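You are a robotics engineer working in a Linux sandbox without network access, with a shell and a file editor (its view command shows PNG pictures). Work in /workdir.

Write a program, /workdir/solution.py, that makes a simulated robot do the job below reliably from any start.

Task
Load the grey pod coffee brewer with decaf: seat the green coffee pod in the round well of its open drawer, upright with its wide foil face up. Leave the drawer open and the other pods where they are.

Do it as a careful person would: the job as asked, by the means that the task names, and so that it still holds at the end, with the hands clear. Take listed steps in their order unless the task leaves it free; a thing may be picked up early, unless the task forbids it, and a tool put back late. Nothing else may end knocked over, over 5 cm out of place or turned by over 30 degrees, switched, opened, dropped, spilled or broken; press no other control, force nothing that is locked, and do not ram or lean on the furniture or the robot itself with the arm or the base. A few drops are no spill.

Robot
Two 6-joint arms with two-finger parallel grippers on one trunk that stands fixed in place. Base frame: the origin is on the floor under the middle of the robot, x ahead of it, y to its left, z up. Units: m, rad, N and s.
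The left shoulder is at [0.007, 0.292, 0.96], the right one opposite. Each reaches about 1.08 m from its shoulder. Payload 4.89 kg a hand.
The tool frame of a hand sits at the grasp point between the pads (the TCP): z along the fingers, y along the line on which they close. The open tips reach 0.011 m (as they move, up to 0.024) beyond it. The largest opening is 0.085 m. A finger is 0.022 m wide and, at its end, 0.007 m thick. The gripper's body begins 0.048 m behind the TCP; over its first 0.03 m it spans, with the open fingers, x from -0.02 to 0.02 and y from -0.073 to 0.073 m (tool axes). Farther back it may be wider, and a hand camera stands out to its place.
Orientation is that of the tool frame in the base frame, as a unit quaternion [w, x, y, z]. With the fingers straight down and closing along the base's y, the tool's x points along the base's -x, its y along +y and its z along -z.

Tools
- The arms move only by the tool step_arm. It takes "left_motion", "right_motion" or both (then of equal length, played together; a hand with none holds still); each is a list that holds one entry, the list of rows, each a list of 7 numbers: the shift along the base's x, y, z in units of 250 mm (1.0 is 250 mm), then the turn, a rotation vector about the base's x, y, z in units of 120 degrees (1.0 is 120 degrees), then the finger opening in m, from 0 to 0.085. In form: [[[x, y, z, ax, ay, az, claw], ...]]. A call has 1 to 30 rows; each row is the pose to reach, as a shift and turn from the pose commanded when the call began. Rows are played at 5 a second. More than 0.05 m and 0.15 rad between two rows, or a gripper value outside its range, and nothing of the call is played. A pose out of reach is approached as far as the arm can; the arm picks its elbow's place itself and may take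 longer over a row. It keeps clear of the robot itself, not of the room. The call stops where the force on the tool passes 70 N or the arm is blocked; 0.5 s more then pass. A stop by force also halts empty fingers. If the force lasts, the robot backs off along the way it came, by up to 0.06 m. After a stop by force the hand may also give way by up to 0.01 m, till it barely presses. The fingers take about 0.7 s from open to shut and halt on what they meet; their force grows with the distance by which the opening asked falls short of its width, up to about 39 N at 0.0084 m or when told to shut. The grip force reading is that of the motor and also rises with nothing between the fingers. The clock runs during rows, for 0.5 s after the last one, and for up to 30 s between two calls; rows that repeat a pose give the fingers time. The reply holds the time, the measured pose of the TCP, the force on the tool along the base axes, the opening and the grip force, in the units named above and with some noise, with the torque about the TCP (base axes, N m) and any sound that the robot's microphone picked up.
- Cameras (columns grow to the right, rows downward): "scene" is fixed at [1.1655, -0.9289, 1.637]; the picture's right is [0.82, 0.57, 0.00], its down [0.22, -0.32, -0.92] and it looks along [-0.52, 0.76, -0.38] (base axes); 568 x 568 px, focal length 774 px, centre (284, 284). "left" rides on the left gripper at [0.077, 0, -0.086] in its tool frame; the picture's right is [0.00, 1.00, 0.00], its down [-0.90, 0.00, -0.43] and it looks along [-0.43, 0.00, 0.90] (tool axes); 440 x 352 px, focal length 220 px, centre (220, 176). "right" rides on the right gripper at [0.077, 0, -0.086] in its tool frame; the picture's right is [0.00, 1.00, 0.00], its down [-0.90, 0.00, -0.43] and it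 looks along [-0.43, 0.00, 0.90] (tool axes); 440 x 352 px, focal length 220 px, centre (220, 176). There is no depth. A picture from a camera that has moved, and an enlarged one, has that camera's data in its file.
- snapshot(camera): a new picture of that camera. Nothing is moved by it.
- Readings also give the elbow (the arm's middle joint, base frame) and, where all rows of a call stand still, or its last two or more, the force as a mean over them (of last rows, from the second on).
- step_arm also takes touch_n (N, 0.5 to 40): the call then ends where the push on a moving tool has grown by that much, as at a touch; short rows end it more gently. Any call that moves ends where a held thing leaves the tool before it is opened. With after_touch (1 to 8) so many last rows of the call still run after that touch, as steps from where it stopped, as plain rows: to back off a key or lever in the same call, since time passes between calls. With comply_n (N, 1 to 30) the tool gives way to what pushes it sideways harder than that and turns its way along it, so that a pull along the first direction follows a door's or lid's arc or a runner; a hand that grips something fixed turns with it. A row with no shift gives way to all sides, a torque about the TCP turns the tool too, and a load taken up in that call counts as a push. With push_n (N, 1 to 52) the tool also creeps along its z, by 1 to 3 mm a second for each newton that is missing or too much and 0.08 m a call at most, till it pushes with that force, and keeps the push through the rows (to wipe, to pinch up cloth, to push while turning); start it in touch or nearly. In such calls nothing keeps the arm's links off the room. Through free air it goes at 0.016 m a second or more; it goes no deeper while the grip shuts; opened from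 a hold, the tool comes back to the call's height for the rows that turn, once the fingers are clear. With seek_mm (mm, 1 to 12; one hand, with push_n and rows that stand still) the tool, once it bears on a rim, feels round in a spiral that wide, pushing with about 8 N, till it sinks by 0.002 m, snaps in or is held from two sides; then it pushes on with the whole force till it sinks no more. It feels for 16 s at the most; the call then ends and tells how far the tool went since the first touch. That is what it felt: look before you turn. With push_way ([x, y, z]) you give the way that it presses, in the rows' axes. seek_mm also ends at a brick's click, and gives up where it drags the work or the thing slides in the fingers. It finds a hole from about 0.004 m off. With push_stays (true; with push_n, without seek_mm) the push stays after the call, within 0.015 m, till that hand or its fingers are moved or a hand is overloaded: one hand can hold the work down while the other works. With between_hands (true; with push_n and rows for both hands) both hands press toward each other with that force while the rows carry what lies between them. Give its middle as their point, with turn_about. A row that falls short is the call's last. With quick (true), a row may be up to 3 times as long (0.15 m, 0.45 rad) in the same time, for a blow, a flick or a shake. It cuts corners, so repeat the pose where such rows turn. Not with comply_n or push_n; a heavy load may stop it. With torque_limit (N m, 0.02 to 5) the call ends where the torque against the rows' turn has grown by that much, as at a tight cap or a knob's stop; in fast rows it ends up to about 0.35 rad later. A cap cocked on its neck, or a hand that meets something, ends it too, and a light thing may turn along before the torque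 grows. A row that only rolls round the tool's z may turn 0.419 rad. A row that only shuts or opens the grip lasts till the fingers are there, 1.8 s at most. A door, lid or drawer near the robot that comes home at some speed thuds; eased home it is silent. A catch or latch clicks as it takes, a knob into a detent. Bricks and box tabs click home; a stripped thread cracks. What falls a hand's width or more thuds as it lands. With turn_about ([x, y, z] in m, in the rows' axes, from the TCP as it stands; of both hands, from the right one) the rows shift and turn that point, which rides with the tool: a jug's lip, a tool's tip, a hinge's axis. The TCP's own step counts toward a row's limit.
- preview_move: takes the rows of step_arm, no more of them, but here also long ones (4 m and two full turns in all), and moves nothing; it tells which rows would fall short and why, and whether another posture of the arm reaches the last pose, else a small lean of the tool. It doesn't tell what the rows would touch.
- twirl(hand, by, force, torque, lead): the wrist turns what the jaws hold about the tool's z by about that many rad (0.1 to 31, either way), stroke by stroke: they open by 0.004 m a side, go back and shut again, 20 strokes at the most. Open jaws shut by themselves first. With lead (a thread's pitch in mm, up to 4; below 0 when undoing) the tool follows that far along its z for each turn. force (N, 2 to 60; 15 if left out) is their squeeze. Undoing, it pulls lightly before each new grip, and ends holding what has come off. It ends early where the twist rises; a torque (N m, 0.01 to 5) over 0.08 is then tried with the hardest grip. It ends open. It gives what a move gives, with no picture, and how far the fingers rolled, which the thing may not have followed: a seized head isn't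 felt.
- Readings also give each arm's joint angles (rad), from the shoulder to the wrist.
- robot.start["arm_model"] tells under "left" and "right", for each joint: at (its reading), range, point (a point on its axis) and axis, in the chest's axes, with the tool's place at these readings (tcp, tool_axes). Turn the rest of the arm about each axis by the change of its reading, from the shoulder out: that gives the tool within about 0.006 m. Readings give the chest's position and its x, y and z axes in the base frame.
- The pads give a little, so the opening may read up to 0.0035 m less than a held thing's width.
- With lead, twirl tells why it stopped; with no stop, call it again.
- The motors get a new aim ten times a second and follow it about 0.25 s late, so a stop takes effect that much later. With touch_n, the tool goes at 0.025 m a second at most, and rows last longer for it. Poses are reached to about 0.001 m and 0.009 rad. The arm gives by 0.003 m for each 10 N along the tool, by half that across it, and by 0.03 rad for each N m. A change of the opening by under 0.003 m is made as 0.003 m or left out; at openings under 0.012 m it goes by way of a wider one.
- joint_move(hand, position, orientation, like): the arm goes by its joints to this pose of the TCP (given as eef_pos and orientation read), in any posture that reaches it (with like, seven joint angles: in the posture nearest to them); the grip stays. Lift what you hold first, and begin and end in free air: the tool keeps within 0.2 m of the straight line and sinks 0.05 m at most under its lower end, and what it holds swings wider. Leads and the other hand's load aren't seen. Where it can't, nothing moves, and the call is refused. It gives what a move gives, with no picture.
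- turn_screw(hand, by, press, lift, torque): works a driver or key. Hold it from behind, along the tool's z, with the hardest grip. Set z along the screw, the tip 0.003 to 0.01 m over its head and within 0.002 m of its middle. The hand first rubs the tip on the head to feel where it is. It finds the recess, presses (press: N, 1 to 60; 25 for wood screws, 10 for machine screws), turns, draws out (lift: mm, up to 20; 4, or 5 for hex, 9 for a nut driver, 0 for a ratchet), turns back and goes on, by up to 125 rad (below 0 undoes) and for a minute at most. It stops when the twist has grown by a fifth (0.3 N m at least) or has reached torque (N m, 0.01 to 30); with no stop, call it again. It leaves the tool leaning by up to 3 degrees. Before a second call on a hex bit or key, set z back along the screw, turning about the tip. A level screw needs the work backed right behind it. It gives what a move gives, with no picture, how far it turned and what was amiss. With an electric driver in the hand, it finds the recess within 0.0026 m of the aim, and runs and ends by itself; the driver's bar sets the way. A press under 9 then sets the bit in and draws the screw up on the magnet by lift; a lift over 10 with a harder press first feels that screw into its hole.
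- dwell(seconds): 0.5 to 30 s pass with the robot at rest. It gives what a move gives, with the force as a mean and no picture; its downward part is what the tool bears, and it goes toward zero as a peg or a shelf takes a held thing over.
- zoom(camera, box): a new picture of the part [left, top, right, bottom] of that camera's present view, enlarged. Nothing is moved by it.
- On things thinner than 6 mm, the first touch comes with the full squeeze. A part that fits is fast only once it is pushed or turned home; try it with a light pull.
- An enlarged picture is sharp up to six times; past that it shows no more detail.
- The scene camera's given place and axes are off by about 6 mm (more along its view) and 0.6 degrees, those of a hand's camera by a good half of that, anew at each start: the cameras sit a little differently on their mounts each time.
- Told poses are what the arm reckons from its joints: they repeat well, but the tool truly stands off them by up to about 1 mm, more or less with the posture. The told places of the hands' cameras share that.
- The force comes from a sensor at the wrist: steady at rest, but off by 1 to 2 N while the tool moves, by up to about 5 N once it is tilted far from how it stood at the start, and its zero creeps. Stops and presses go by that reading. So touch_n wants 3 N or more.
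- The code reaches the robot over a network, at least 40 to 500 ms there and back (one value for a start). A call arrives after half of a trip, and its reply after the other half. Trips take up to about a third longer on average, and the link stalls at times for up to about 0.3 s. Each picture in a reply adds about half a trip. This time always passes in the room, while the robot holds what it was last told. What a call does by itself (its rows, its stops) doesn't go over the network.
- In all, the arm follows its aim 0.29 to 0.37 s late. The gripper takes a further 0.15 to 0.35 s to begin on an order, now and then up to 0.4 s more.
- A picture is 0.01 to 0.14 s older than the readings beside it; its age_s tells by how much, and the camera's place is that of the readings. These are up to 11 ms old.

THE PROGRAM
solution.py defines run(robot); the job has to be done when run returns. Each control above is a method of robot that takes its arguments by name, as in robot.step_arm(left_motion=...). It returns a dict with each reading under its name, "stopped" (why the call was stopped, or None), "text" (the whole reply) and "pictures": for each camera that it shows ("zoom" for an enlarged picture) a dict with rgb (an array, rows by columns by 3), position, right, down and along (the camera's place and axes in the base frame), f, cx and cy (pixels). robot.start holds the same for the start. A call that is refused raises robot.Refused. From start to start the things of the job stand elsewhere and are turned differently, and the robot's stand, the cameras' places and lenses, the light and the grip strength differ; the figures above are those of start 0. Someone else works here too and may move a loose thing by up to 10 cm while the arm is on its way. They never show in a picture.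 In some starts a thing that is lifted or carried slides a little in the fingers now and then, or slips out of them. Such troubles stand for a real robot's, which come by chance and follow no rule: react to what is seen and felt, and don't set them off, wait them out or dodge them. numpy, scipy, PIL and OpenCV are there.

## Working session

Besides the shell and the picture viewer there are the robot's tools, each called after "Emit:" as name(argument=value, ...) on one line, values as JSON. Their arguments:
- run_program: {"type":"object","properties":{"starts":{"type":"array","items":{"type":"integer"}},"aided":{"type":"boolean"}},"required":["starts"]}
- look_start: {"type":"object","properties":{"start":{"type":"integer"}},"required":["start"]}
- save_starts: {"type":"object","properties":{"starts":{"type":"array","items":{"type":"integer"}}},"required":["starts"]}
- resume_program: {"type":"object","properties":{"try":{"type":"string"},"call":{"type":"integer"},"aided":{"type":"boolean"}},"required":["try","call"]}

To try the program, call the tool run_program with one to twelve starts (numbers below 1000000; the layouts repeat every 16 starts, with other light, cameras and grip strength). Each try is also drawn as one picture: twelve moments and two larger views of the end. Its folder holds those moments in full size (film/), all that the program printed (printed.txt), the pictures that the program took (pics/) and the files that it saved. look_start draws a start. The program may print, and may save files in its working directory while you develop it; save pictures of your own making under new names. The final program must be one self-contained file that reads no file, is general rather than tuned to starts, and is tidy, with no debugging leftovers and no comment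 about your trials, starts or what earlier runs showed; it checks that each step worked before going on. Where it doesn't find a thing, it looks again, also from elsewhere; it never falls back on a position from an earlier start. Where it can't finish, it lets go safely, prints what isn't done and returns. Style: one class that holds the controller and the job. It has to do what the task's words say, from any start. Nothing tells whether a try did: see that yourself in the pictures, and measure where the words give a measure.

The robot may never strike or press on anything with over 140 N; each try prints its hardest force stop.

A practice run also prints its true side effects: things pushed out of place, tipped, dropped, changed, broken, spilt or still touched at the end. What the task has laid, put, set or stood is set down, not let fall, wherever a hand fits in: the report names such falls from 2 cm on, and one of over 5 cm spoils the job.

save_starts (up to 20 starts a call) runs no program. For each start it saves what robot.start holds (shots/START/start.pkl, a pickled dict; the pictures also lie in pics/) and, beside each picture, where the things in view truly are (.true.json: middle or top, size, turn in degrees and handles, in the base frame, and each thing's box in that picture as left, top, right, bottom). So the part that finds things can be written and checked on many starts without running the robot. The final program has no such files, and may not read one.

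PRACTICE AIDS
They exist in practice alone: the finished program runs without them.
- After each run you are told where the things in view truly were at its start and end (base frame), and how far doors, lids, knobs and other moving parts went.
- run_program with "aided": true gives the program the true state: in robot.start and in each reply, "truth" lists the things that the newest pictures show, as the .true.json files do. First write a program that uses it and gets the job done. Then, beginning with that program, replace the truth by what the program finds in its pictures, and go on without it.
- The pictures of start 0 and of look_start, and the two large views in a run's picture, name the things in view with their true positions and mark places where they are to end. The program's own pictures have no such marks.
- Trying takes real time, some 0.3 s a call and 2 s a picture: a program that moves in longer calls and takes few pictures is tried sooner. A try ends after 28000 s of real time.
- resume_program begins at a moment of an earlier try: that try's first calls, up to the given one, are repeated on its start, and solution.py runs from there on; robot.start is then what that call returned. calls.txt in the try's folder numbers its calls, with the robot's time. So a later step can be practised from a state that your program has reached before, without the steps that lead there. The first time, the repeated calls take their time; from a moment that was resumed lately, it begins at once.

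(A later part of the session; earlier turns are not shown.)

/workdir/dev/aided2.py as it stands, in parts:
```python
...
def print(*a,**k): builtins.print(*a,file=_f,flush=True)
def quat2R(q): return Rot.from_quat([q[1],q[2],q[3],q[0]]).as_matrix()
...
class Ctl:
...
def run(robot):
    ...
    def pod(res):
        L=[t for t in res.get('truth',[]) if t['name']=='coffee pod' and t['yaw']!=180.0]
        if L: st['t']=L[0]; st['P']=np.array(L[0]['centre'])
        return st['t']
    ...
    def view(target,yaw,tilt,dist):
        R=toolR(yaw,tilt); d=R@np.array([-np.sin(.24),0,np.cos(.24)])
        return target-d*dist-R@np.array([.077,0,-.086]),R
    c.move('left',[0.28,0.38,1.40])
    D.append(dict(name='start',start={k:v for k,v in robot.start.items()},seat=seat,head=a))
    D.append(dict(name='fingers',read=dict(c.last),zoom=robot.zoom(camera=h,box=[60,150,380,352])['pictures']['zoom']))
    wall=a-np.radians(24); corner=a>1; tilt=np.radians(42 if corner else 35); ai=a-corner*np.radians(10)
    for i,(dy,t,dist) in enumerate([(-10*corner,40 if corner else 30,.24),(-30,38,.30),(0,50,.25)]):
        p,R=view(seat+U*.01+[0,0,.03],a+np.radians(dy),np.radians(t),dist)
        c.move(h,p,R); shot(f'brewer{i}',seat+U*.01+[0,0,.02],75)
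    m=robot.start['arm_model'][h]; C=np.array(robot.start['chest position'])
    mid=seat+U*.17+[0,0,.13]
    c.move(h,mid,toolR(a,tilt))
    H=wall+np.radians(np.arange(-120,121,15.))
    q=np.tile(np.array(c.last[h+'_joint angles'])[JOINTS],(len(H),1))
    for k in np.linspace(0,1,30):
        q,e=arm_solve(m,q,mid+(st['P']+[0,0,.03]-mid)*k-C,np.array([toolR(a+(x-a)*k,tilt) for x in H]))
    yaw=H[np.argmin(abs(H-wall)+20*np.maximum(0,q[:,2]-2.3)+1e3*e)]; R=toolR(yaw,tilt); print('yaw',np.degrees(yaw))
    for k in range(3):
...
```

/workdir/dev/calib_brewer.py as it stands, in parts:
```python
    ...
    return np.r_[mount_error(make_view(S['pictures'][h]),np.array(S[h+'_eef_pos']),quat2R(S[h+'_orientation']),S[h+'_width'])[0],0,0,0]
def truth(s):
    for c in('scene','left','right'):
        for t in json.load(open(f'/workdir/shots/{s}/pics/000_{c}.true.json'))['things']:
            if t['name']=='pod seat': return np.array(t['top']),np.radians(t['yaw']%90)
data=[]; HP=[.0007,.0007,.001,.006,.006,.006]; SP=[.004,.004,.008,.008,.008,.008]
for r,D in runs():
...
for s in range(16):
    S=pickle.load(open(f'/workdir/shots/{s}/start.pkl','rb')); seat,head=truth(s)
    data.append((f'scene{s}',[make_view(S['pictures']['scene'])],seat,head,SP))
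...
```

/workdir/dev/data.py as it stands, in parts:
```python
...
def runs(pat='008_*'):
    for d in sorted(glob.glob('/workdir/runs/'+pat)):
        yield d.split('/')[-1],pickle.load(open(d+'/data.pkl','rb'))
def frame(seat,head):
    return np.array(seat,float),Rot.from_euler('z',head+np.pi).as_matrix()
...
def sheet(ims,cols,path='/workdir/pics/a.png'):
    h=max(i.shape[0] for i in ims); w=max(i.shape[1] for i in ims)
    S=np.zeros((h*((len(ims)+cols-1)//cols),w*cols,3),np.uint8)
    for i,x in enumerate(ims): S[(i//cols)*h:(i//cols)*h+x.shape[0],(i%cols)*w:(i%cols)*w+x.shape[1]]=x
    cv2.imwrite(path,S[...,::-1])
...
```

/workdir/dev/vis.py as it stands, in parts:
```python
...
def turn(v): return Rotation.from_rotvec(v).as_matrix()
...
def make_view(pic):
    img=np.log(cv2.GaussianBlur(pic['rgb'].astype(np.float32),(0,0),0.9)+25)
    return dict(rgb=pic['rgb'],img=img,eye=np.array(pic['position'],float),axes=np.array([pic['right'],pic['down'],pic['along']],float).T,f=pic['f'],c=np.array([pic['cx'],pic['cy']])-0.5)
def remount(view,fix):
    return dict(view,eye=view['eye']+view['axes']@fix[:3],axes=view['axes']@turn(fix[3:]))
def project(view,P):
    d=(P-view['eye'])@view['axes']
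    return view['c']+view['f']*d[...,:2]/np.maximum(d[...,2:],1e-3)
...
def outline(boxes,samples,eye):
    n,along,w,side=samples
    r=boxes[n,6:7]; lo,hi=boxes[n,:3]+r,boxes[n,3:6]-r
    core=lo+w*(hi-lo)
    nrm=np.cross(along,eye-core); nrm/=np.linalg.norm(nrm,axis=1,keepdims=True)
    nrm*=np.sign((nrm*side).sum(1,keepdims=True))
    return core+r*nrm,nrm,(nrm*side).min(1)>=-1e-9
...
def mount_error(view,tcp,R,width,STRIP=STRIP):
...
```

View /workdir/pics/a.png

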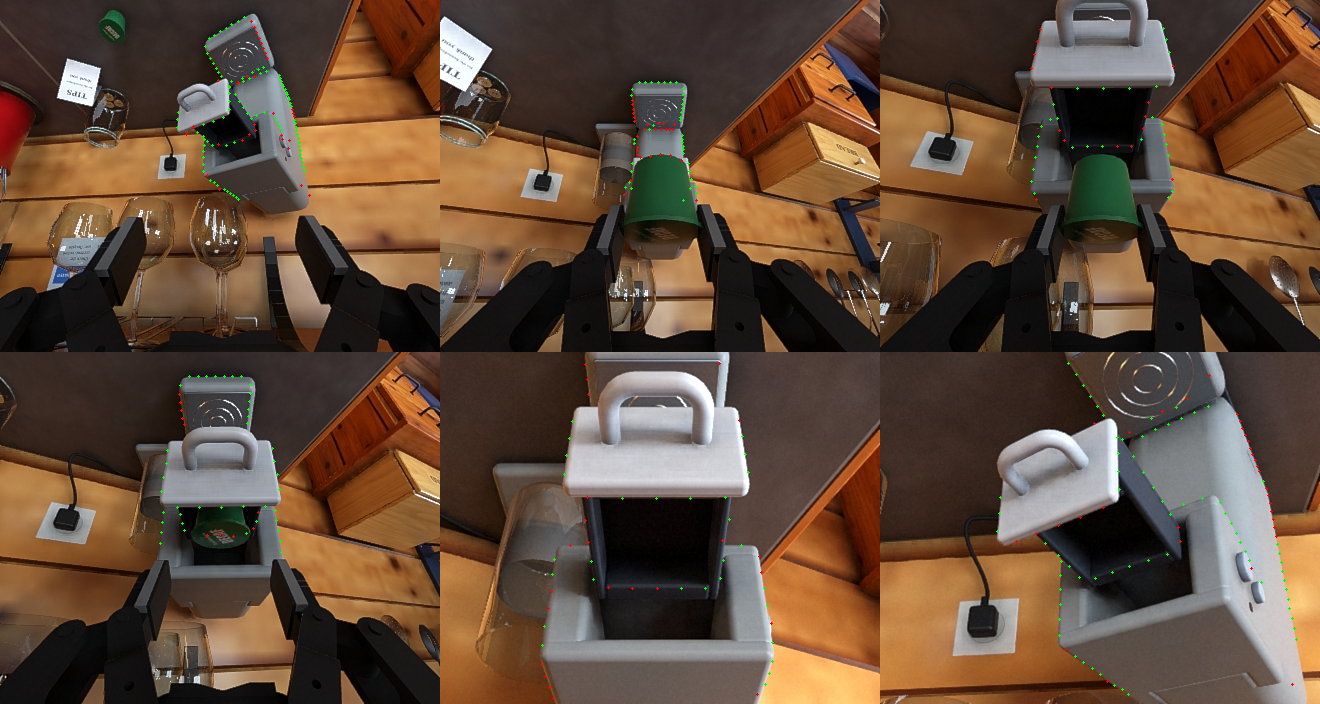

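```bash
cd /workdir && cat >> dev/data.py <<'E'
import json
def things(s):
    return [t for c in('scene','left','right') for t in json.load(open(f'/workdir/shots/{s}/pics/000_{c}.true.json'))['things']]
def truth(s):
    T=things(s%16); dr=[t for t in T if t['name']=='pod drawer'][0]
    a=np.radians(round(np.degrees(np.arctan2(-dr['axis'][1],-dr['axis'][0]))))
    seat=np.array(dr['centre'])+np.array([np.cos(a),np.sin(a),0])*.0205
    k=np.array([.72,.178,1.182]) if a>1 else np.r_[np.round((seat[:2]-[.635,.066])/.05)*.05+[.635,.066],1.182]
    assert np.linalg.norm((k-seat)[:2])<.003
    return k,a
def true_pod(s): return np.array([t for t in things(s%16) if t['name']=='coffee pod' and t['yaw']!=180.][0]['centre'])
E
python3 - <<'E'
import re
s=open('/workdir/dev/calib_brewer.py').read()
a=s.index('def truth'); b=s.index('data=[];')
open('/workdir/dev/calib_brewer.py','w').write(s[:a]+s[b:])
E
time python3 dev/calib_brewer.py
```

```text
9 6473 0.647940196343281 0.6267572995519851
6 6051 0.4191491072112046 0.7501239464551314
4 5991 0.372333711081866 0.7648138874979136
3 5923 0.3464060679237017 0.7830491305081885
3 5942 0.3429363041620079 0.7869404240996297
2 5866 0.33152259897566494 0.8025912035458574
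2 5917 0.324965547387581 0.8036166976508365
1.5 5905 0.3211084408984769 0.8154106689246401
1.5 5909 0.3200633483622809 0.814350990015231
[[  47.6  -34.8   -3.4   56.1   34.8   47.9    2.5]
 [ -31.1  -32.8   -2.9   48.    32.8   23.6    1. ]
 [-303.8  -59.7  -18.3  -37.5   59.7   62.4    4. ]
 [-146.9  -60.4 -262.   -25.1   60.4 -224.6   12.3]
 [-326.7  -59.3 -262.  -143.4   59.3    0.    21.2]
 [-262.    60.  -262.  -158.   172.  -244.     5. ]
 [  54.   -24.    16.    81.    24.    26.     4. ]
 [-258.    67.  -244.  -163.   162.   -54.    30. ]] head -0.07131894487680614
008_start10 [ 0.4  0.1 -0.4] [0.08, -0.31, 0.04]
008_start11 [ 0.2  0.3 -0.5] [-0.31, 0.11, 0.19]
008_start2 [-0.7 -0.9  0.8] [-0.16, -0.08, -0.34]
008_start3 [-1.2 -0.1  0.4] [0.05, 0.07, 0.49]
008_start4 [-0.4 -0.7  0.2] [-0.01, 0.35, 0.1]
008_start5 [-1.  -0.2 -0.2] [-0.34, 0.41, 0.22]
008_start8 [-0.2  0.  -0.2] [0.44, -0.11, 0.1]
008_start9 [-0.8  0.4 -1. ] [-0.24, 0.17, -0.41]
scene0 [  1.3  -2.1 -14.2] [0.21, 0.13, 0.64]
scene1 [-4.   3.2 -5.2] [-0.52, -0.44, 0.04]
scene2 [-1.9 -1.8 -4.6] [0.35, -0.45, -0.08]
[ 0.2  0.2 -1.5 -0.9  1.2  1.3] [1.8 1.4 5.6 4.1 5.9 5.1]
real	0m7.603s
user	0m7.247s
sys	0m0.631s
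```

```bash
cd /workdir && cat > dev/t1.py <<'E'
import sys; sys.path.insert(0,'/workdir/dev')
from data import *
from vis import *
def green(rgb):
    c=cv2.GaussianBlur(rgb.astype(np.float32),(0,0),1.0)
    return (c[...,1]-np.maximum(c[...,0],.85*c[...,2]))/(c[...,1]+20)
ims=[]
for r,D in runs():
    E={e['name']:e for e in D}
    for n in {'008_start3':['pod0','pod1','lift'],'008_start8':['pod0','pod2','near'],'008_start9':['pod0','mid','end'],'008_start10':['pod1','over','back'],'008_start11':['pod0','lift','end'],'008_start4':['pod1','near','end']}.get(r,[]):
        p=E[n].get('zoom',E[n]['pic']); g=green(p['rgb']); im=p['rgb'].copy()
        for th,col in((.1,(255,0,0)),(.2,(255,255,255))):
            cs,_=cv2.findContours((g>th).astype(np.uint8),cv2.RETR_LIST,cv2.CHAIN_APPROX_NONE); cv2.drawContours(im,cs,-1,col,1)
        y,x=np.where(g>.2); a=np.clip([int(x.mean())-110,int(y.mean())-120],0,[220,112])
        ims.append(im[a[1]:a[1]+240,a[0]:a[0]+220]); print(r,n,np.round(np.percentile(g[g>.1],[10,50,90]),2))
sheet(ims,6)
E
python3 dev/t1.py >/dev/null && echo ok
```

```text
ok
```

View /workdir/pics/a.png

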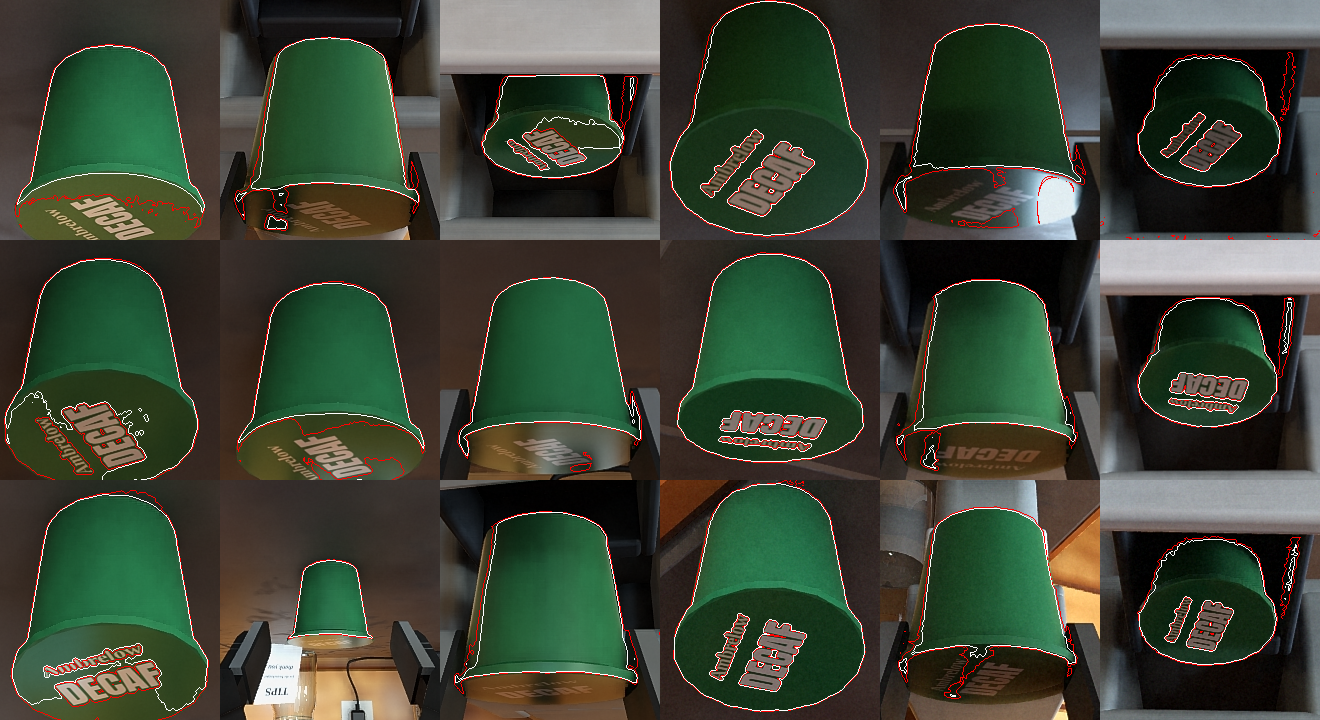

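```bash
cd /workdir && cat > dev/pod.py <<'E'
import numpy as np, cv2
from vis import *
UP=np.array([0,0,1.])
RINGS=np.array([[-.0205,.0175],[.0185,.0225],[.0205,.0225]])
ROUND=np.exp(2j*np.pi*np.arange(48)/48); ROUND=np.c_[ROUND.real,ROUND.imag]
def unit(v): return v/np.linalg.norm(v,axis=-1,keepdims=True)
def swing(a,b):
    """The least turn that takes direction a to direction b."""
    return Rotation.align_vectors([b],[a])[0].as_matrix()
def green_patches(view,th=.17):
    c=cv2.GaussianBlur(view['rgb'].astype(np.float32),(0,0),1.0)
    mask=((c[...,1]-np.maximum(c[...,0],.85*c[...,2]))/(c[...,1]+20)>th).astype(np.uint8)
    n,labels,stats,_=cv2.connectedComponentsWithStats(mask)
    order=1+np.argsort(-stats[1:,4])
    return [cv2.convexHull(cv2.findNonZero((labels==k).astype(np.uint8)))[:,0].astype(float) for k in order[:5] if stats[k,4]>25]
def pod_rings(centre,axes,rings):
    return centre+np.concatenate([np.c_[r*ROUND,np.full(48,z)] for z,r in rings])@axes.T
def pod_misfit(view,hull,centre,axes,rings=None):
    reach=(project(view,pod_rings(centre,axes,RINGS if rings is None else rings))@ROUND.T).max(0)
    return ((hull@ROUND.T).max(0)-reach)*((centre-view['eye'])@view['axes'][:,2])/view['f']
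def soften(r):
    r=r/.0005
    return np.sign(r)*np.sqrt(np.log1p(r*r))*np.where(r<0,.5,1)
def fit_pod(sights,centre,axes,shift=.05,lean=3.):
    pose=lambda x:(centre+x[:3],axes@turn([x[3],x[4],0]))
    def cost(x,s): return np.concatenate([soften(pod_misfit(*q,*pose(x))/s) for q in sights]+[x/[shift,shift,shift,lean,lean]])
    x=np.zeros(5)
    for s in(8,1): 
        f=least_squares(cost,x,x_scale=[.001]*3+[.05]*2,args=(s,),max_nfev=30); x=f.x
    return *pose(x),f.cost/len(sights)/48
E
cat > dev/calib_pod.py <<'E'
import sys; sys.path.insert(0,'/workdir/dev')
from data import *
from pod import *
import pod
np.set_printoptions(precision=1,suppress=True,linewidth=170)
_,F=pickle.load(open('/workdir/dev/cal.pkl','rb')); obs=[]
for r,D in runs():
    S=D[0]['start']; t=np.r_[mount_error(make_view(S['pictures']['right']),np.array(S['right_eef_pos']),quat2R(S['right_orientation']),S['right_width'])[0],0,0,0]
    for e in D[2:]:
        if e['name'] in('pod0','pod1','pod2','lift','mid','over','near','end'):
            v=remount(remount(make_view(e.get('zoom',e['pic'])),t),F[r]); H=green_patches(v)
            P=np.array(e['pod']['centre']); P[2]+=.0005*(e['name'][:3]=='pod')
            if H: obs.append((r,e['name'],v,H[0],P,e['pod']['tilt']))
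G=[o for o in obs if o[1] in('pod0','pod1') and abs(pod_misfit(o[2],o[3],o[4],np.eye(3))).mean()<.003]
def rings(x): return np.array([[x[0],x[1]],[x[2],x[3]],[x[4],x[3]]])
def res(x): return np.concatenate([soften(pod_misfit(o[2],o[3],o[4]+x[5+3*i:][:3],np.eye(3),rings(x))) for i,o in enumerate(G)]+[x[5:]/.0003])
x=least_squares(res,np.r_[-.0205,.0175,.0185,.0225,.0205,np.zeros(3*len(G))],x_scale=1e-3,max_nfev=20).x
print(len(G),x[:5]*1e3,x[5:].reshape(-1,3).mean(0)*1e3,x[5:].reshape(-1,3).std(0)*1e3)
pod.RINGS=rings(x); out={}
for r,n,v,H,P,tilt in obs:
    c,A,k=fit_pod([(v,H)],P+[.002,-.002,.002],np.eye(3),.01,.15 if n[:3]!='pod' else .01)
    out.setdefault(n,[]).append(f'{(c-P)*1e3} {np.degrees(np.arccos(A[2,2])):.0f}/{tilt} {k:.2f}')
for n in out: print(n,' | '.join(out[n]))
E
time python3 dev/calib_pod.py
```

```text
21 [-21.5  16.8  18.   23.4  20.2] [-0.2 -0.1  0. ] [0.4 0.2 0.2]
pod0 [-0.4 -0.1 -0.2] 0/0 0.02 | [ 0.  -0.  -0.1] 0/0 0.02 | [-2.7  0.5  0.3] 0/0 0.02 | [ 0.6 -0.4 -0.4] 0/0 0.02 | [ 0.6  0.2 -0.8] 0/0 0.03 | [ 0.9 -0.4 -0.6] 0/0 0.04 | [-1.1 -0.1 -0.1] 0/0 0.01 | [-0.6  0.3  0.8] 0/0 0.01 | [ 0.4  0.  -0.3] 0/0 0.02 | [ 1.1  0.8 -0.8] 0/0 0.08 | [ 0.7  0.3 -0.8] 0/0 0.04 | [-0.1 -0.4  1. ] 0/0 0.01
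pod1 [ 5.8  0.5 -4.9] 0/0 0.47 | [ 1.3 -0.  -1.3] 0/0 0.16 | [-2.6  1.3 -0.2] 0/0 0.12 | [10.1  4.4 -6.5] 0/0 0.38 | [ 4.8  0.7 -4.2] 0/0 0.19 | [ 2.7 -0.3 -1.8] 0/0 0.17 | [-1.1 -0.6 -0.3] 0/0 0.01 | [ 0.1 -0.1 -0.4] 0/0 0.05 | [ 3.8  3.4 -3.8] 0/0 0.12 | [ 2.1  2.  -2. ] 0/0 0.15 | [ 0.1 -0.5  0.4] 0/0 0.05
pod2 [ 4.4 -0.7 -4.4] 0/0 0.16 | [ -3.2  15.6 -15.6] 0/0 0.38 | [ 8.1  1.7 -6.6] 0/0 0.22 | [ 6.6  0.3 -4.8] 0/0 0.19 | [-0.3 -1.3 -1.1] 0/0 0.12 | [ 2.9 -1.3 -3.2] 0/0 0.14 | [ 2.7  3.  -3. ] 0/0 0.07 | [ 0.5 -0.5  0.2] 0/0 0.14
lift [ 2.  -0.6 -1. ] 2/1 0.08 | [-3.1 11.7 -8.8] 10/0 0.21 | [ 2.9 -0.2 -2. ] 1/0 0.10 | [ 2.7  0.5 -1. ] 0/1 0.12 | [-0.2 -1.8 -1.9] 2/0 0.10 | [ 1.3 -0.9 -1.5] 2/0 0.09 | [ 3.3  3.4 -2.5] 3/0 0.05 | [ 0.7 -1.4  0. ] 2/1 0.11
mid [ 3.3  1.2 -2.1] 2/1 0.13 | [ 3.9  2.8 -3.9] 2/0 0.13 | [ 6.6  3.6 -4.1] 2/0 0.13 | [ 5.3  2.6 -3.6] 3/0 0.10 | [ 8.1  3.2 -5.3] 5/0 0.11 | [ 1.7  4.  -1.6] 3/0 0.05 | [ 5.3  2.5 -3. ] 2/0 0.12
over [ 6.1  3.8 -5.7] 9/1 0.15 | [ 3.   1.4 -3.8] 0/0 0.14 | [ 6.   4.3 -5.7] 9/0 0.16 | [ 2.7  1.1 -3. ] 3/0 0.13 | [ 6.5  3.7 -5.7] 6/0 0.20 | [ 1.2  3.8 -2.5] 3/0 0.05 | [ 7.3  3.9 -7.4] 5/0 0.15
near [ 2.9  1.  -1.6] 4/1 0.14 | [ 2.2  1.7 -2.6] 5/0 0.11 | [ 6.1  4.1 -5.5] 7/0 0.18 | [ 3.3  1.4 -3.6] 5/0 0.11 | [ 8.6  4.2 -6.2] 8/0 0.19 | [ 2.2  3.6 -2.4] 3/0 0.06 | [ 7.3  4.6 -6.9] 11/1 0.21
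end [-0.6 -1.2  2.2] 1/0 0.27 | [-2.6 -0.9  2.6] 1/0 0.28 | [-1.7 -1.3  2.7] 1/0 0.29 | [-1.4 -1.2  2.5] 1/0 0.28 | [-0.8 -1.   1.9] 1/0 0.28 | [ 2.7  4.3 -1.4] 3/0 0.31 | [-1.3 -0.3  1.8] 2/0 0.28
real	0m4.752s
user	0m6.254s
sys	0m0.408s
```

```bash
cd /workdir && cat > dev/see.py <<'E'
import cv2
import numpy as np
from scipy.optimize import least_squares
from scipy.spatial.transform import Rotation

UP = np.array([0.0, 0.0, 1.0])

# The brewer as rounded boxes (low corner, high corner, radius). The origin is
# the middle of the well's floor, and x points the way that the drawer opens.
BREWER = np.array([
    [48, -35, -3.5, 56, 35, 48, 2.5],         # front plate of the drawer
    [-31, -33, -3, 48, 33, 23.5, 1],          # tray of the drawer
    [-304, -60, -18, -37.5, 60, 62.5, 4],     # head
    [-147, -60, -262, -25, 60, -225, 12],     # drip tray
    [-327, -59.5, -262, -143, 59.5, 0, 21],   # column
    [56, -26, 15, 82, 26, 27, 5],             # handle
    [-262, 60, -262, -158, 172, -50, 30],     # water tank
]) / 1000
SHARP_PARTS = 5
WELL_HEIGHT = -BREWER[:, 2].min()

# The pod: its origin is its middle, and z points to the foil.
POD_HALF = 0.0205
POD_FOOT, POD_NECK, POD_RIM = 0.0170, 0.0205, 0.0225
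ANGLES = np.linspace(-np.pi, np.pi, 48, endpoint=False)
CIRCLE = np.c_[np.cos(ANGLES), np.sin(ANGLES)]


def unit(v):
    return v / np.linalg.norm(v, axis=-1, keepdims=True)


def turn(vector):
    return Rotation.from_rotvec(vector).as_matrix()


def swing(a, b):
    """The least turn that takes the direction a to the direction b."""
    return Rotation.align_vectors([b], [a])[0].as_matrix()


def grid(*steps):
    return np.stack(np.meshgrid(*steps, indexing="ij"), -1).reshape(-1, len(steps))


def make_view(picture, mount=np.zeros(3)):
    axes = np.array([picture["right"], picture["down"], picture["along"]], float).T
    smooth = cv2.GaussianBlur(picture["rgb"].astype(np.float32), (0, 0), 0.9)
    return dict(rgb=smooth, log=np.log(smooth + 25), axes=axes, f=picture["f"],
                eye=picture["position"] + axes @ mount,
                middle=np.array([picture["cx"], picture["cy"]]) - 0.5,
                size=np.array(smooth.shape[1::-1]))


def depth(view, points):
    return np.maximum((points - view["eye"]) @ view["axes"][:, 2], 1e-3)


def project(view, points):
    across = (points - view["eye"]) @ view["axes"][:, :2]
    return view["middle"] + view["f"] * across / depth(view, points)[..., None]


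def in_frame(view, pixels, margin=3):
    return ((pixels > margin) & (pixels < view["size"] - margin)).all(-1)


def sample(image, pixels):
    """The image's values at these pixels, which come as rows by columns by 2."""
    return cv2.remap(image, pixels.astype(np.float32), None, cv2.INTER_LINEAR,
                     borderMode=cv2.BORDER_REPLICATE)


def mount_error(view, tcp, axes, width):
    """How far a hand's camera sits off its told place, from the light sides of its pads."""
    x, y0, y1, z0, z1 = 0.011, 0.0012, 0.0067, -0.0265, 0.0085
    rim = [(y, z, way, 0) for z in np.linspace(z0 + 0.002, z1 - 0.004, 8)
           for y, way in ((y0, 1), (y1, -1))]
    rim += [(y, z, 0, way) for y in np.linspace(y0 + 0.0015, y1 - 0.0015, 4)
            for z, way in ((z0, 1), (z1, -1))]
    points = np.array([[x, s * (width / 2 + y), z] for y, z, _, _ in rim for s in (-1, 1)])
    inward = np.array([[0, s * dy, dz] for _, _, dy, dz in rim for s in (-1, 1)])
    grey, best = view["log"].mean(2), np.zeros(3)
    for step, count, gap in ((0.001, 13, 0.0009), (0.0002, 7, 0.0005)):
        tries = best + step * grid(*[np.arange(-count, count + 1)] * 3)
        origins = (tcp - tries @ view["axes"].T)[:, None]
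        inner, outer = (sample(grey, project(view, origins + (points + g * inward) @ axes.T))
                        for g in (gap, -gap))
        score = np.tanh((inner - outer) / 0.5).mean(1)
        best = tries[score.argmax()]
    return best if score.max() > 0.3 else np.zeros(3)


def find_edges(view, pixels, normals, span, reach):
    """How far along each normal the likeliest colour edge lies, and how strong it is."""
    steps = np.arange(-np.ceil(reach.max()) - 2, np.ceil(reach.max()) + 3)
    centres = pixels[:, None] + normals[:, None] * steps[:, None]
    profile = sum(sample(view["log"], centres + k * span[:, None]) for k in np.linspace(-1, 1, 7)) / 7
    slope = np.linalg.norm(profile[:, 2:] - profile[:, :-2], axis=2) / 2
    before, here, after, steps = slope[:, :-2], slope[:, 1:-1], slope[:, 2:], steps[2:-2]
    strength = here * ((here >= after) & (here > before))
    offset = steps + 0.5 * (before - after) / np.minimum(before - 2 * here + after, -1e-9)
    best = np.arange(len(pixels)), (np.sqrt(strength) * np.exp(-(steps / reach[:, None]) ** 2)).argmax(1)
    return np.where(strength[best] > 0, offset[best], 0), strength[best]


def fit_outline(views, outline, origin, axes, doubt, reaches):
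    """Move a model till its outline lies on the edges in the views.

    The doubt tells how far it may shift along and turn about its own axes.
    Gives its new origin and axes, and the share of the outline that was found.
    """
    moved, share = np.zeros(6), 0.0
    for reach in reaches:
        rows, gaps, trust, noise = [], [], [], []
        for view in views:
            eye = (view["eye"] - origin) @ axes
            points, tangents = outline(eye)
            keep = in_frame(view, project(view, origin + points @ axes.T))
            if not keep.any():
                continue
            points, tangents = points[keep], tangents[keep]
            world = origin + points @ axes.T
            pixels, scale = project(view, world), view["f"] / depth(view, world)
            normals = unit(np.cross(tangents, eye - points))
            flat = normals @ axes.T @ view["axes"][:, :2]
            span = project(view, world + tangents @ axes.T) - pixels
            scale = scale / np.linalg.norm(flat, axis=1)
            offset, strength = find_edges(view, pixels, unit(flat), span, reach * scale + 1)
            rows.append(np.c_[normals, np.cross(points, normals)])
            gaps.append(offset / scale)
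            trust.append(np.clip((strength - 0.008) / 0.03, 0, 1))
            noise.append(np.maximum(reach / 3, 0.7 / scale))
        if not rows:
            break
        rows, gaps, trust, noise = map(np.concatenate, (rows, gaps, trust, noise))
        step, prior = np.zeros(6), np.asarray(doubt) ** -2.0
        for _ in range(6):
            near = trust / (1 + ((gaps - rows @ step) / noise) ** 2)
            weighted = rows.T * near / (2 * noise) ** 2
            step = np.linalg.solve(weighted @ rows + np.diag(prior), weighted @ gaps - prior * moved)
        origin, axes = origin + axes @ step[:3], axes @ turn(step[3:])
        moved, share = moved + step, near.mean()
    return origin, axes, share


def box_edges(boxes, spacing):
    """Points along the boxes' edges: the box, the point, its tangent and its outward sides."""
    found = []
    for n, box in enumerate(boxes):
        middle, half = (box[:3] + box[3:6]) / 2, (box[3:6] - box[:3]) / 2 - box[6]
        for k, along in enumerate(np.eye(3)):
            count = int(2 * half[k] / spacing[n] + 0.3)
            for t, a, b in grid(np.arange(count) + 0.5, [-1, 1], [-1, 1]):
                sides = np.roll([0, a, b], k)
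                found.append([n, *(middle + half * (sides + along * (2 * t / count - 1))), *along, *sides])
    found = np.array(found)
    return found[:, 0].astype(int), found[:, 1:4], found[:, 4:7], found[:, 7:]


BREWER_EDGES = box_edges(BREWER[:SHARP_PARTS], [0.006, 0.012, 0.016, 0.018, 0.03])


def brewer_outline(eye):
    """Points and short tangents on the contours of the brewer's parts, as seen from the eye."""
    part, core, along, sides = BREWER_EDGES
    normals = unit(np.cross(along, eye - core))
    normals *= np.sign((normals * sides).sum(1, keepdims=True))
    points = core + BREWER[part, 6:] * normals
    shrink = 0.3 * BREWER[:, None, 6:]
    sight = eye - points + 1e-9
    a, b = (BREWER[:, None, :3] + shrink - points) / sight, (BREWER[:, None, 3:6] - shrink - points) / sight
    hidden = np.maximum(np.minimum(a, b).max(-1), 0) < np.maximum(a, b).min(-1)
    hidden[part, np.arange(len(part))] = False
    seen = ((normals * sides).min(1) > -1e-9) & ~hidden.any(0)
    return points[seen], 0.003 * along[seen]


def ring(radius, height):
    return np.c_[radius * CIRCLE, np.full(len(CIRCLE), height)]


def pod_outline(eye):
    """Points and short tangents on the contours of the pod, as seen from the eye."""
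    flare = (POD_NECK - POD_FOOT) / (2 * POD_HALF)
    grazing = np.clip((POD_FOOT + flare * (eye[2] + POD_HALF)) / np.hypot(*eye[:2]), -1, 1)
    around = np.cross(UP, ring(1, 0))
    foot = (CIRCLE @ unit(eye[:2]) > grazing) != (eye[2] < -POD_HALF)
    points, tangents = [ring(POD_FOOT, -POD_HALF)[foot]], [around[foot]]
    for side in (-1, 1) if abs(grazing) < 1 else ():
        outward = turn(side * np.arccos(grazing) * UP) @ unit(eye * [1, 1, 0])
        heights = np.linspace(0.1, 1.8, 12)[:, None] * POD_HALF
        points.append(POD_FOOT * outward - POD_HALF * UP + heights * (UP + flare * outward))
        tangents.append(np.tile(UP + flare * outward, (12, 1)))
    points, tangents = np.concatenate(points), np.concatenate(tangents)
    at_foil = points + (eye - points) * ((POD_HALF - points[:, 2]) / (eye[2] - points[:, 2]))[:, None]
    seen = (eye[2] < POD_HALF) | (np.hypot(*at_foil[:, :2].T) > POD_RIM)
    return np.r_[points[seen], ring(POD_RIM, POD_HALF)], 0.001 * np.r_[tangents[seen], around]


def green_patches(view):
    """The convex hulls of the green patches in a view, the largest first."""
    red, green, blue = cv2.split(view["rgb"])
    mask = (green - np.maximum(red, 0.85 * blue)) / (green + 20) > 0.17
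    _, labels, stats, _ = cv2.connectedComponentsWithStats(mask.astype(np.uint8))
    areas = stats[:, cv2.CC_STAT_AREA]
    return [cv2.convexHull(cv2.findNonZero((labels == k).astype(np.uint8)))[:, 0].astype(float)
            for k in 1 + np.argsort(-areas[1:])[:6] if areas[k] > 25]


def patch_misfit(view, hull, centre, axes):
    """How far a green patch reaches past the pod's outline in each direction, in metres."""
    pod = centre + np.r_[ring(POD_FOOT, -POD_HALF), ring(POD_RIM, POD_HALF)] @ axes.T
    pixels = (hull @ CIRCLE.T).max(0) - (project(view, pod) @ CIRCLE.T).max(0)
    return pixels * depth(view, centre) / view["f"]


def fit_patches(sights, centre, axes, doubt):
    """The pod's pose that best covers the green patches, and how badly it does so.

    Glare and fingers hide parts of it, so green that is missing counts less than green outside.
    """
    def pose(x):
        return centre + axes @ x[:3], axes @ turn(x[3:])

    def cost(x, noise):
        misfit = np.concatenate([patch_misfit(*sight, *pose(x)) for sight in sights]) / noise
        return np.r_[np.sqrt(np.log1p(misfit ** 2)) * np.where(misfit < 0, -0.5, 1), x / doubt]

    x = np.zeros(6)
    for noise in (0.004, 0.0008):
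        fit = least_squares(cost, x, x_scale=[0.001] * 3 + [0.05] * 3, args=(noise,), max_nfev=20)
        x = fit.x
    return (*pose(x), fit.cost / len(sights) / len(CIRCLE))
E
cat > dev/t2.py <<'E'
import sys; sys.path.insert(0,'/workdir/dev')
from data import runs,quat2R,sheet,frame,pickle
from see import *
import see
np.set_printoptions(precision=1,suppress=True,linewidth=170)
_,F=pickle.load(open('/workdir/dev/cal.pkl','rb')); obs=[]; B=[]
for r,D in runs():
    S=D[0]['start']; t=mount_error(make_view(S['pictures']['right']),np.array(S['right_eef_pos']),quat2R(S['right_orientation']),S['right_width'])
    o,A=frame(D[0]['seat'],D[0]['head']); line=r
    for e in D[2:]:
        if e['name'] in('pod0','pod1','pod2','lift','mid','over','near','end'):
            v=make_view(e.get('zoom',e['pic']),t+F[r][:3]); v['axes']=v['axes']@turn(F[r][3:]); H=green_patches(v)
            P=np.array(e['pod']['centre']); P[2]+=.0005*(e['name'][:3]=='pod')
            if H: obs.append((r,e['name'],v,H[0],P,e['pod']['tilt']))
        if e['name'] in('brewer0','over','near'):
            o2,A2,sh=fit_outline([make_view(e['pic'],t)],brewer_outline,o+[.003,-.003,.002],A@turn([0,0,.02]),[.005]*3+[1e-5,1e-5,.03],[.006,.004,.003,.002,.0015,.001])
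            line+=f" {e['name']} {(o2-o)@A*1e3} {np.degrees((A.T@A2)[1,0]):.1f} {sh:.2f}"
    print(line)
pickle.dump(obs,open('/workdir/dev/podobs.pkl','wb'))
E
cat > dev/t3.py <<'E'
import sys,pickle; sys.path.insert(0,'/workdir/dev')
from see import *
from data import sheet
import see
np.set_printoptions(precision=1,suppress=True,linewidth=170)
obs=pickle.load(open('/workdir/dev/podobs.pkl','rb'))
best=[]
for f,n,r in grid([.0165,.017,.0175,.018],[.020,.0205,.021,.0215],[.022,.0225,.023,.0235]):
    see.POD_FOOT,see.POD_NECK,see.POD_RIM=f,n,r
    best.append((np.mean([fit_outline([o[2]],pod_outline,o[4],np.eye(3),[.0004]*3+[.01]*3,[.001,.0006])[2] for o in obs[::2]]),f,n,r))
best.sort(); print(np.array(best[-5:])*1e3); see.POD_FOOT,see.POD_NECK,see.POD_RIM=best[-1][1:]
out={}; ims=[]
for r,n,v,H,P,tilt in obs:
    d=[.008]*3+[.15 if n[:3]!='pod' else .01]*2+[1e-3]
    c,A,k=fit_patches([(v,H)],P+[.002,-.002,.002],np.eye(3),d)
    c,A,sh=fit_outline([v],pod_outline,c,A,d,[.003,.003,.002,.002,.0015,.001,.001])
    out.setdefault(n,[]).append(f'{(c-P)*1e3} {np.degrees(np.arccos(A[2,2])):.0f} {sh:.2f}')
for n in out: print(n,' | '.join(out[n]))
E
python3 dev/t2.py && time python3 dev/t3.py
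```

```text
008_start10 brewer0 [-1.8 -0.4 -0.9] -0.3 0.56 over [-1.  -0.4 -0.8] 0.3 0.57 near [-0.6 -0.3 -0.9] 0.2 0.56
008_start11 brewer0 [-0.1  1.  -1.7] 0.4 0.47 over [ 0.   0.8 -1.4] 0.1 0.50 near [-0.   0.8 -1. ] 0.1 0.48
008_start2 brewer0 [ 1.3 -1.7  2. ] -0.2 0.50
008_start3 brewer0 [ 0.  -0.2  0.2] -0.3 0.58 over [ 0.2 -0.6  0.8] 0.2 0.58 near [ 0.4 -1.1  0.2] 0.1 0.55
008_start4 brewer0 [-0.8  1.2  0.5] -0.5 0.54 over [-0.5  0.2  0.6] 0.3 0.53 near [-0.3  0.2  0.5] -0.2 0.57
008_start5 brewer0 [-0.2  1.4 -1.2] -0.9 0.55 over [-0.2  0.2 -0.8] -0.4 0.55 near [-0.   0.1 -0.3] -0.2 0.55
008_start8 brewer0 [-1.4 -0.2  1.9] 0.1 0.64 over [-1.3 -0.5  0.1] 0.5 0.54 near [-1.5 -0.2 -0.1] 0.1 0.54
008_start9 brewer0 [-0.4 -0.3 -1.6] -0.6 0.52 over [-0.8 -0.8 -1.6] -0.2 0.59 near [-0.9 -0.4 -2.1] -0.3 0.54
[[655.2  17.   20.5  23. ]
 [678.1  17.   21.   23.5]
 [686.5  17.   21.5  23.5]
 [696.6  17.   21.5  23. ]
 [703.   17.   21.   23. ]]
pod0 [-1.1  0.1  0.4] 1 0.86 | [-0.8  0.2  0.6] 1 0.88 | [-2.6  0.3  0.1] 1 0.82 | [-0.1 -0.5  0.2] 0 0.87 | [-0.8  0.1  0.7] 0 0.87 | [-0.5 -0.6  0.7] 0 0.90 | [-0.9 -0.6 -0.8] 0 0.92 | [-0.5  0.3  0.4] 0 0.92 | [-0.1 -0.5  0.2] 0 0.89 | [ 0.1 -0.2  0.4] 0 0.88 | [-0.  -0.4  0. ] 0 0.90 | [-0.1 -0.6  0.7] 0 0.90
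pod1 [-0.3  0.2 -0.1] 0 0.92 | [-0.7  0.4  0.4] 0 0.91 | [-2.5 -0.1  0.4] 1 0.83 | [10.5  3.7 -6.4] 0 0.64 | [-0.   0.2  0. ] 0 0.87 | [-0.4 -0.6  0.8] 0 0.91 | [-1.1 -0.5 -0.4] 0 0.90 | [-0.8  0.6  0.4] 0 0.93 | [ 0.4  0.  -1.2] 0 0.91 | [ 0.1 -0.3  0.2] 0 0.93 | [-0.3 -0.2  0.6] 0 0.88
pod2 [-0.4  0.2 -0.3] 0 0.89 | [-2.4  0.6  0.1] 0 0.79 | [ 4.4  1.2 -3.7] 0 0.53 | [-0.  -0.5  0.4] 0 0.92 | [-0.9 -0.6 -0.3] 0 0.88 | [-0.2  0.3  0.2] 0 0.82 | [ 0.2 -0.3 -0.4] 0 0.90 | [-0.4 -0.2  0.8] 0 0.86
lift [-0.2  0.1  0.3] 1 0.78 | [-2.3  6.3 -4.8] 4 0.56 | [-0.2 -0.3  0. ] 0 0.84 | [0.2 0.3 0.3] 1 0.78 | [ 0.5 -2.8 -3.2] 3 0.67 | [-0.7  0.4 -0.2] 0 0.83 | [ 1.4  1.4 -1.3] 3 0.69 | [-0.5 -0.5  0.9] 1 0.82
mid [ 0.4 -0.  -0.2] 1 0.76 | [ 0.2  1.1 -0.2] 1 0.76 | [ 3.1  1.3 -1.6] 2 0.71 | [ 3.3  1.5 -2.5] 3 0.75 | [ 3.5  0.5 -2. ] 3 0.69 | [-0.4  0.9  0.3] 1 0.75 | [0.9 0.3 0.5] 1 0.76
over [ 5.   2.1 -4.6] 5 0.64 | [-0.4 -0.3 -0.1] 0 0.78 | [ 6.   2.7 -5.2] 6 0.61 | [ 2.7  0.7 -3.3] 3 0.70 | [ 4.   1.8 -3.8] 4 0.62 | [-0.5  0.7 -0.5] 0 0.75 | [ 6.6  2.8 -6.8] 6 0.60
near [ 0.1 -0.4  0.1] 1 0.79 | [-0.9  0.2 -0.1] 0 0.78 | [ 3.3  1.7 -3.4] 4 0.62 | [ 2.2  0.6 -2.9] 3 0.67 | [ 6.   1.9 -4.2] 6 0.56 | [ 1.2  1.5 -1.5] 2 0.63 | [ 5.9  3.6 -5.9] 6 0.52
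end [-2.  -1.8  2.7] 3 0.66 | [-3.4 -1.   2.8] 1 0.59 | [-2.9 -1.9  3.2] 3 0.59 | [-1.7 -1.4  2.4] 0 0.61 | [-2.  -1.4  2.3] 3 0.59 | [-0.8 -2.3  2.1] 0 0.60 | [-2.5 -0.5  2.1] 3 0.58
real	0m5.258s
user	0m5.260s
sys	0m0.156s
```

```bash
cd /workdir && sed -i 's/^POD_FOOT, POD_NECK, POD_RIM = .*/POD_FOOT, POD_NECK, POD_RIM = 0.017, 0.021, 0.023/' dev/see.py && cat > dev/t4.py <<'E'
import sys; sys.path.insert(0,'/workdir/dev')
from data import sheet,pickle,truth,true_pod
from see import *
np.set_printoptions(precision=3,suppress=True,linewidth=170)
S=pickle.load(open('/workdir/shots/1/start.pkl','rb')); m=S['arm_model']['right']
for k in m: print(k,np.array(m[k]).round(3).tolist())
ims=[]
cells=grid(np.arange(.1,1.1,.005),np.arange(-.8,.8,.005),[.92]).reshape(200,320,3)
for s in range(16):
    S=pickle.load(open(f'/workdir/shots/{s}/start.pkl','rb')); seat,head=truth(s); P=true_pod(s)
    bare=np.zeros((200,320),bool); tot=0
    ref=np.linalg.norm(cells[...,:2]-(P+seat)[:2]/2,axis=2)<.2
    for h in('left','right'):
        v=make_view(S['pictures'][h]); uv=project(v,cells); ok=in_frame(v,uv)&(uv[...,1]<200)
        col=sample(v['log'],uv)
        d=col-np.median(col[ok&ref],0); light=d.mean(2)
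        bare|=ok&(abs(light)<.3)&(np.linalg.norm(d-light[...,None],axis=2)<.09)
        g=cv2.GaussianBlur(col.mean(2),(0,0),1.5); z=cv2.Scharr(g,-1,0,1)+1j*cv2.Scharr(g,-1,1,0)
        tot+=(np.exp(4j*np.angle(z))*np.minimum(abs(z),1))[ok].sum()
    print(s,round(np.degrees(np.angle(tot))/4,1),end=' | ')
    if s<8: ims+=[np.hstack([sample(v['rgb'],uv).astype(np.uint8),np.repeat(bare[...,None]*np.uint8(255),3,2)])[:150]]
sheet(ims,2)
E
python3 dev/t4.py
```

```text
at [0.311, -0.113, 0.0, 0.922, 0.808, 1.571, 0.311]
range [[-2.967, 2.967], [-1.658, 1.955], [0.0, 0.0], [0.035, 2.862], [-1.152, 4.765], [-2.967, 2.967], [-3.054, 3.054]]
point [[0.06, -0.42, 0.0], [0.018, -0.289, 0.0], [0.018, -0.289, 0.0], [0.012, -0.428, 0.422], [0.282, -0.341, 0.693], [0.243, -0.22, 0.693], [0.338, -0.19, 0.593]]
axis [[0.0, 0.0, 1.0], [-0.306, 0.952, 0.0], [0.0, 0.0, 0.0], [-0.306, 0.952, 0.0], [0.306, -0.952, 0.0], [-0.952, -0.306, 0.0], [-0.0, 0.0, -1.0]]Traceback (most recent call last):
  File "/workdir/dev/t4.py", line 6, in <module>
    for k in m: print(k,np.array(m[k]).round(3).tolist())
                        ~~~~~~~~~~~~~~~~~~~~^^^
numpy._core._exceptions._UFuncOutputCastingError: Cannot cast ufunc 'multiply' output from dtype('float64') to dtype('bool') with casting rule 'same_kind'
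```

```bash
cd /workdir && sed -i 's/^for k in m: print.*/print({k:m[k] for k in m if k not in("at","range","point","axis")})/' dev/t4.py && python3 dev/t4.py
```

```text
{'slides': [False, False, False, False, False, False, False], 'tcp': [0.3382, -0.1897, 0.451], 'tool_axes': [[-1.0, -0.0001, 0.0001], [-0.0001, 1.0, 0.0002], [-0.0001, 0.0002, -1.0]]}
0 -44.4 | 1 -1.1 | 2 -2.5 | 3 -1.5 | 4 -0.9 | 5 -1.4 | 6 -2.1 | 7 -1.5 | 8 -42.3 | 9 -1.4 | 10 -2.1 | 11 -0.6 | 12 -1.5 | 13 -2.3 | 14 0.1 | 15 -2.5 | 
```

View /workdir/pics/a.png

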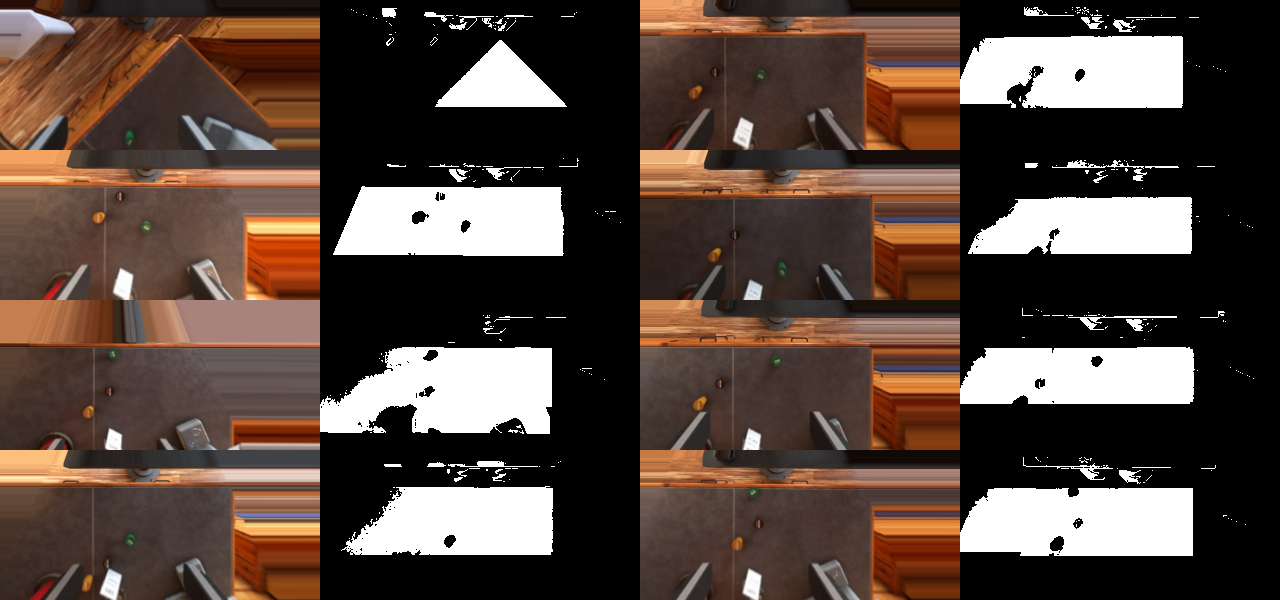

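```bash
cd /workdir && python3 - <<'E'
import sys; sys.path.insert(0,'/workdir/dev')
from data import *
np.set_printoptions(precision=2,suppress=True,linewidth=170)
for s in range(16):
    S=pickle.load(open(f'/workdir/shots/{s}/start.pkl','rb')); seat,head=truth(s)
    print(s,seat[:2],true_pod(s)[:2],*[f"{np.array(S[h+'_eef_pos'])} {quat2R(S[h+'_orientation'])[:,2]}" for h in('left','right')],np.array(S['chest position']))
print(S['text'][-600:])
E
```

```text
0 [0.72 0.18] [ 0.77 -0.15] [0.36 0.15 1.37] [ 0.  0. -1.] [ 0.34 -0.18  1.42] [ 0.  0. -1.] [-0.    0.    0.96]
1 [0.64 0.07] [ 0.47 -0.2 ] [0.38 0.07 1.37] [ 0.  0. -1.] [ 0.34 -0.19  1.41] [ 0.  0. -1.] [-0.   -0.    0.96]
2 [0.64 0.17] [ 0.47 -0.08] [0.34 0.18 1.4 ] [ 0.  0. -1.] [ 0.37 -0.12  1.37] [ 0.  0. -1.] [0.   0.   0.96]
3 [0.69 0.12] [ 0.67 -0.09] [0.35 0.18 1.37] [-0.  0. -1.] [ 0.36 -0.14  1.37] [ 0.  0. -1.] [-0.   -0.    0.96]
4 [0.69 0.12] [ 0.37 -0.23] [0.37 0.1  1.37] [ 0.  0. -1.] [ 0.51 -0.24  1.37] [ 0.  0. -1.] [0.   0.   0.96]
5 [0.69 0.12] [ 0.4  -0.12] [0.35 0.18 1.37] [ 0.  0. -1.] [ 0.34 -0.18  1.4 ] [ 0.  0. -1.] [ 0.   -0.    0.96]
6 [0.64 0.12] [ 0.54 -0.15] [0.35 0.17 1.37] [ 0.  0. -1.] [ 0.37 -0.13  1.37] [-0.  0. -1.] [ 0.   -0.    0.96]
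7 [0.64 0.12] [ 0.3  -0.23] [0.37 0.12 1.37] [ 0.  0. -1.] [ 0.34 -0.2   1.39] [ 0.  0. -1.] [-0.    0.    0.96]
8 [0.72 0.18] [ 0.7  -0.19] [0.34 0.18 1.37] [ 0.  0. -1.] [ 0.37 -0.12  1.37] [ 0.  0. -1.] [-0.   -0.    0.96]
9 [0.69 0.07] [ 0.35 -0.15] [0.37 0.11 1.37] [-0.  0. -1.] [ 0.34 -0.19  1.37] [-0.  0. -1.] [0.   0.   0.96]
10 [0.64 0.07] [ 0.54 -0.24] [0.37 0.1  1.41] [ 0.  0. -1.] [ 0.35 -0.17  1.37] [ 0.  0. -1.] [0.   0.   0.96]
11 [0.64 0.12] [ 0.37 -0.44] [0.39 0.01 1.37] [ 0. -0. -1.] [ 0.37 -0.29  1.37] [-0.  0. -1.] [ 0.   -0.    0.96]
12 [0.69 0.07] [ 0.59 -0.11] [0.37 0.13 1.37] [ 0.  0. -1.] [ 0.34 -0.18  1.37] [ 0.  0. -1.] [ 0.   -0.    0.96]
13 [0.64 0.12] [ 0.63 -0.12] [0.35 0.17 1.37] [ 0.  0. -1.] [ 0.36 -0.14  1.37] [ 0.  0. -1.] [-0.    0.    0.96]
14 [0.69 0.07] [0.48 0.02] [0.34 0.18 1.42] [-0.  0. -1.] [ 0.36 -0.15  1.37] [ 0.  0. -1.] [ 0.   -0.    0.96]
15 [0.64 0.17] [ 0.33 -0.1 ] [0.34 0.18 1.37] [ 0.  0. -1.] [ 0.36 -0.14  1.37] [ 0.  0. -1.] [-0.   -0.    0.96]
: [0.0, 0.0, 0.0]
left_wrist_torque: [0.0, 0.0, 0.0]
left_width: 0.0852
left_grip_force: 0.0
left_joint angles: [0.332, -0.162, 0.0, 1.091, 0.929, 1.571, 0.332]
left_elbow: [-0.0068, 0.436, 1.379]
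right_eef_pos: [0.3614, -0.1417, 1.3718]
right_orientation: [0.0, 0.001, 1.0, 0.0]
right_force: [0.0, 0.0, 0.0]
right_wrist_torque: [0.0, 0.0, 0.0]
right_width: 0.0852
right_grip_force: 0.1
right_joint angles: [0.412, -0.07, 0.0, 1.014, 0.944, 1.571, 0.414]
right_elbow: [0.0299, -0.426, 1.384]
chest position: [-0.0002, -0.0, 0.96]
chest axes: [[1.0, -0.0004, 0.0], [0.0004, 1.0, 0.0], [0.0, 0.0, 1.0]]
```

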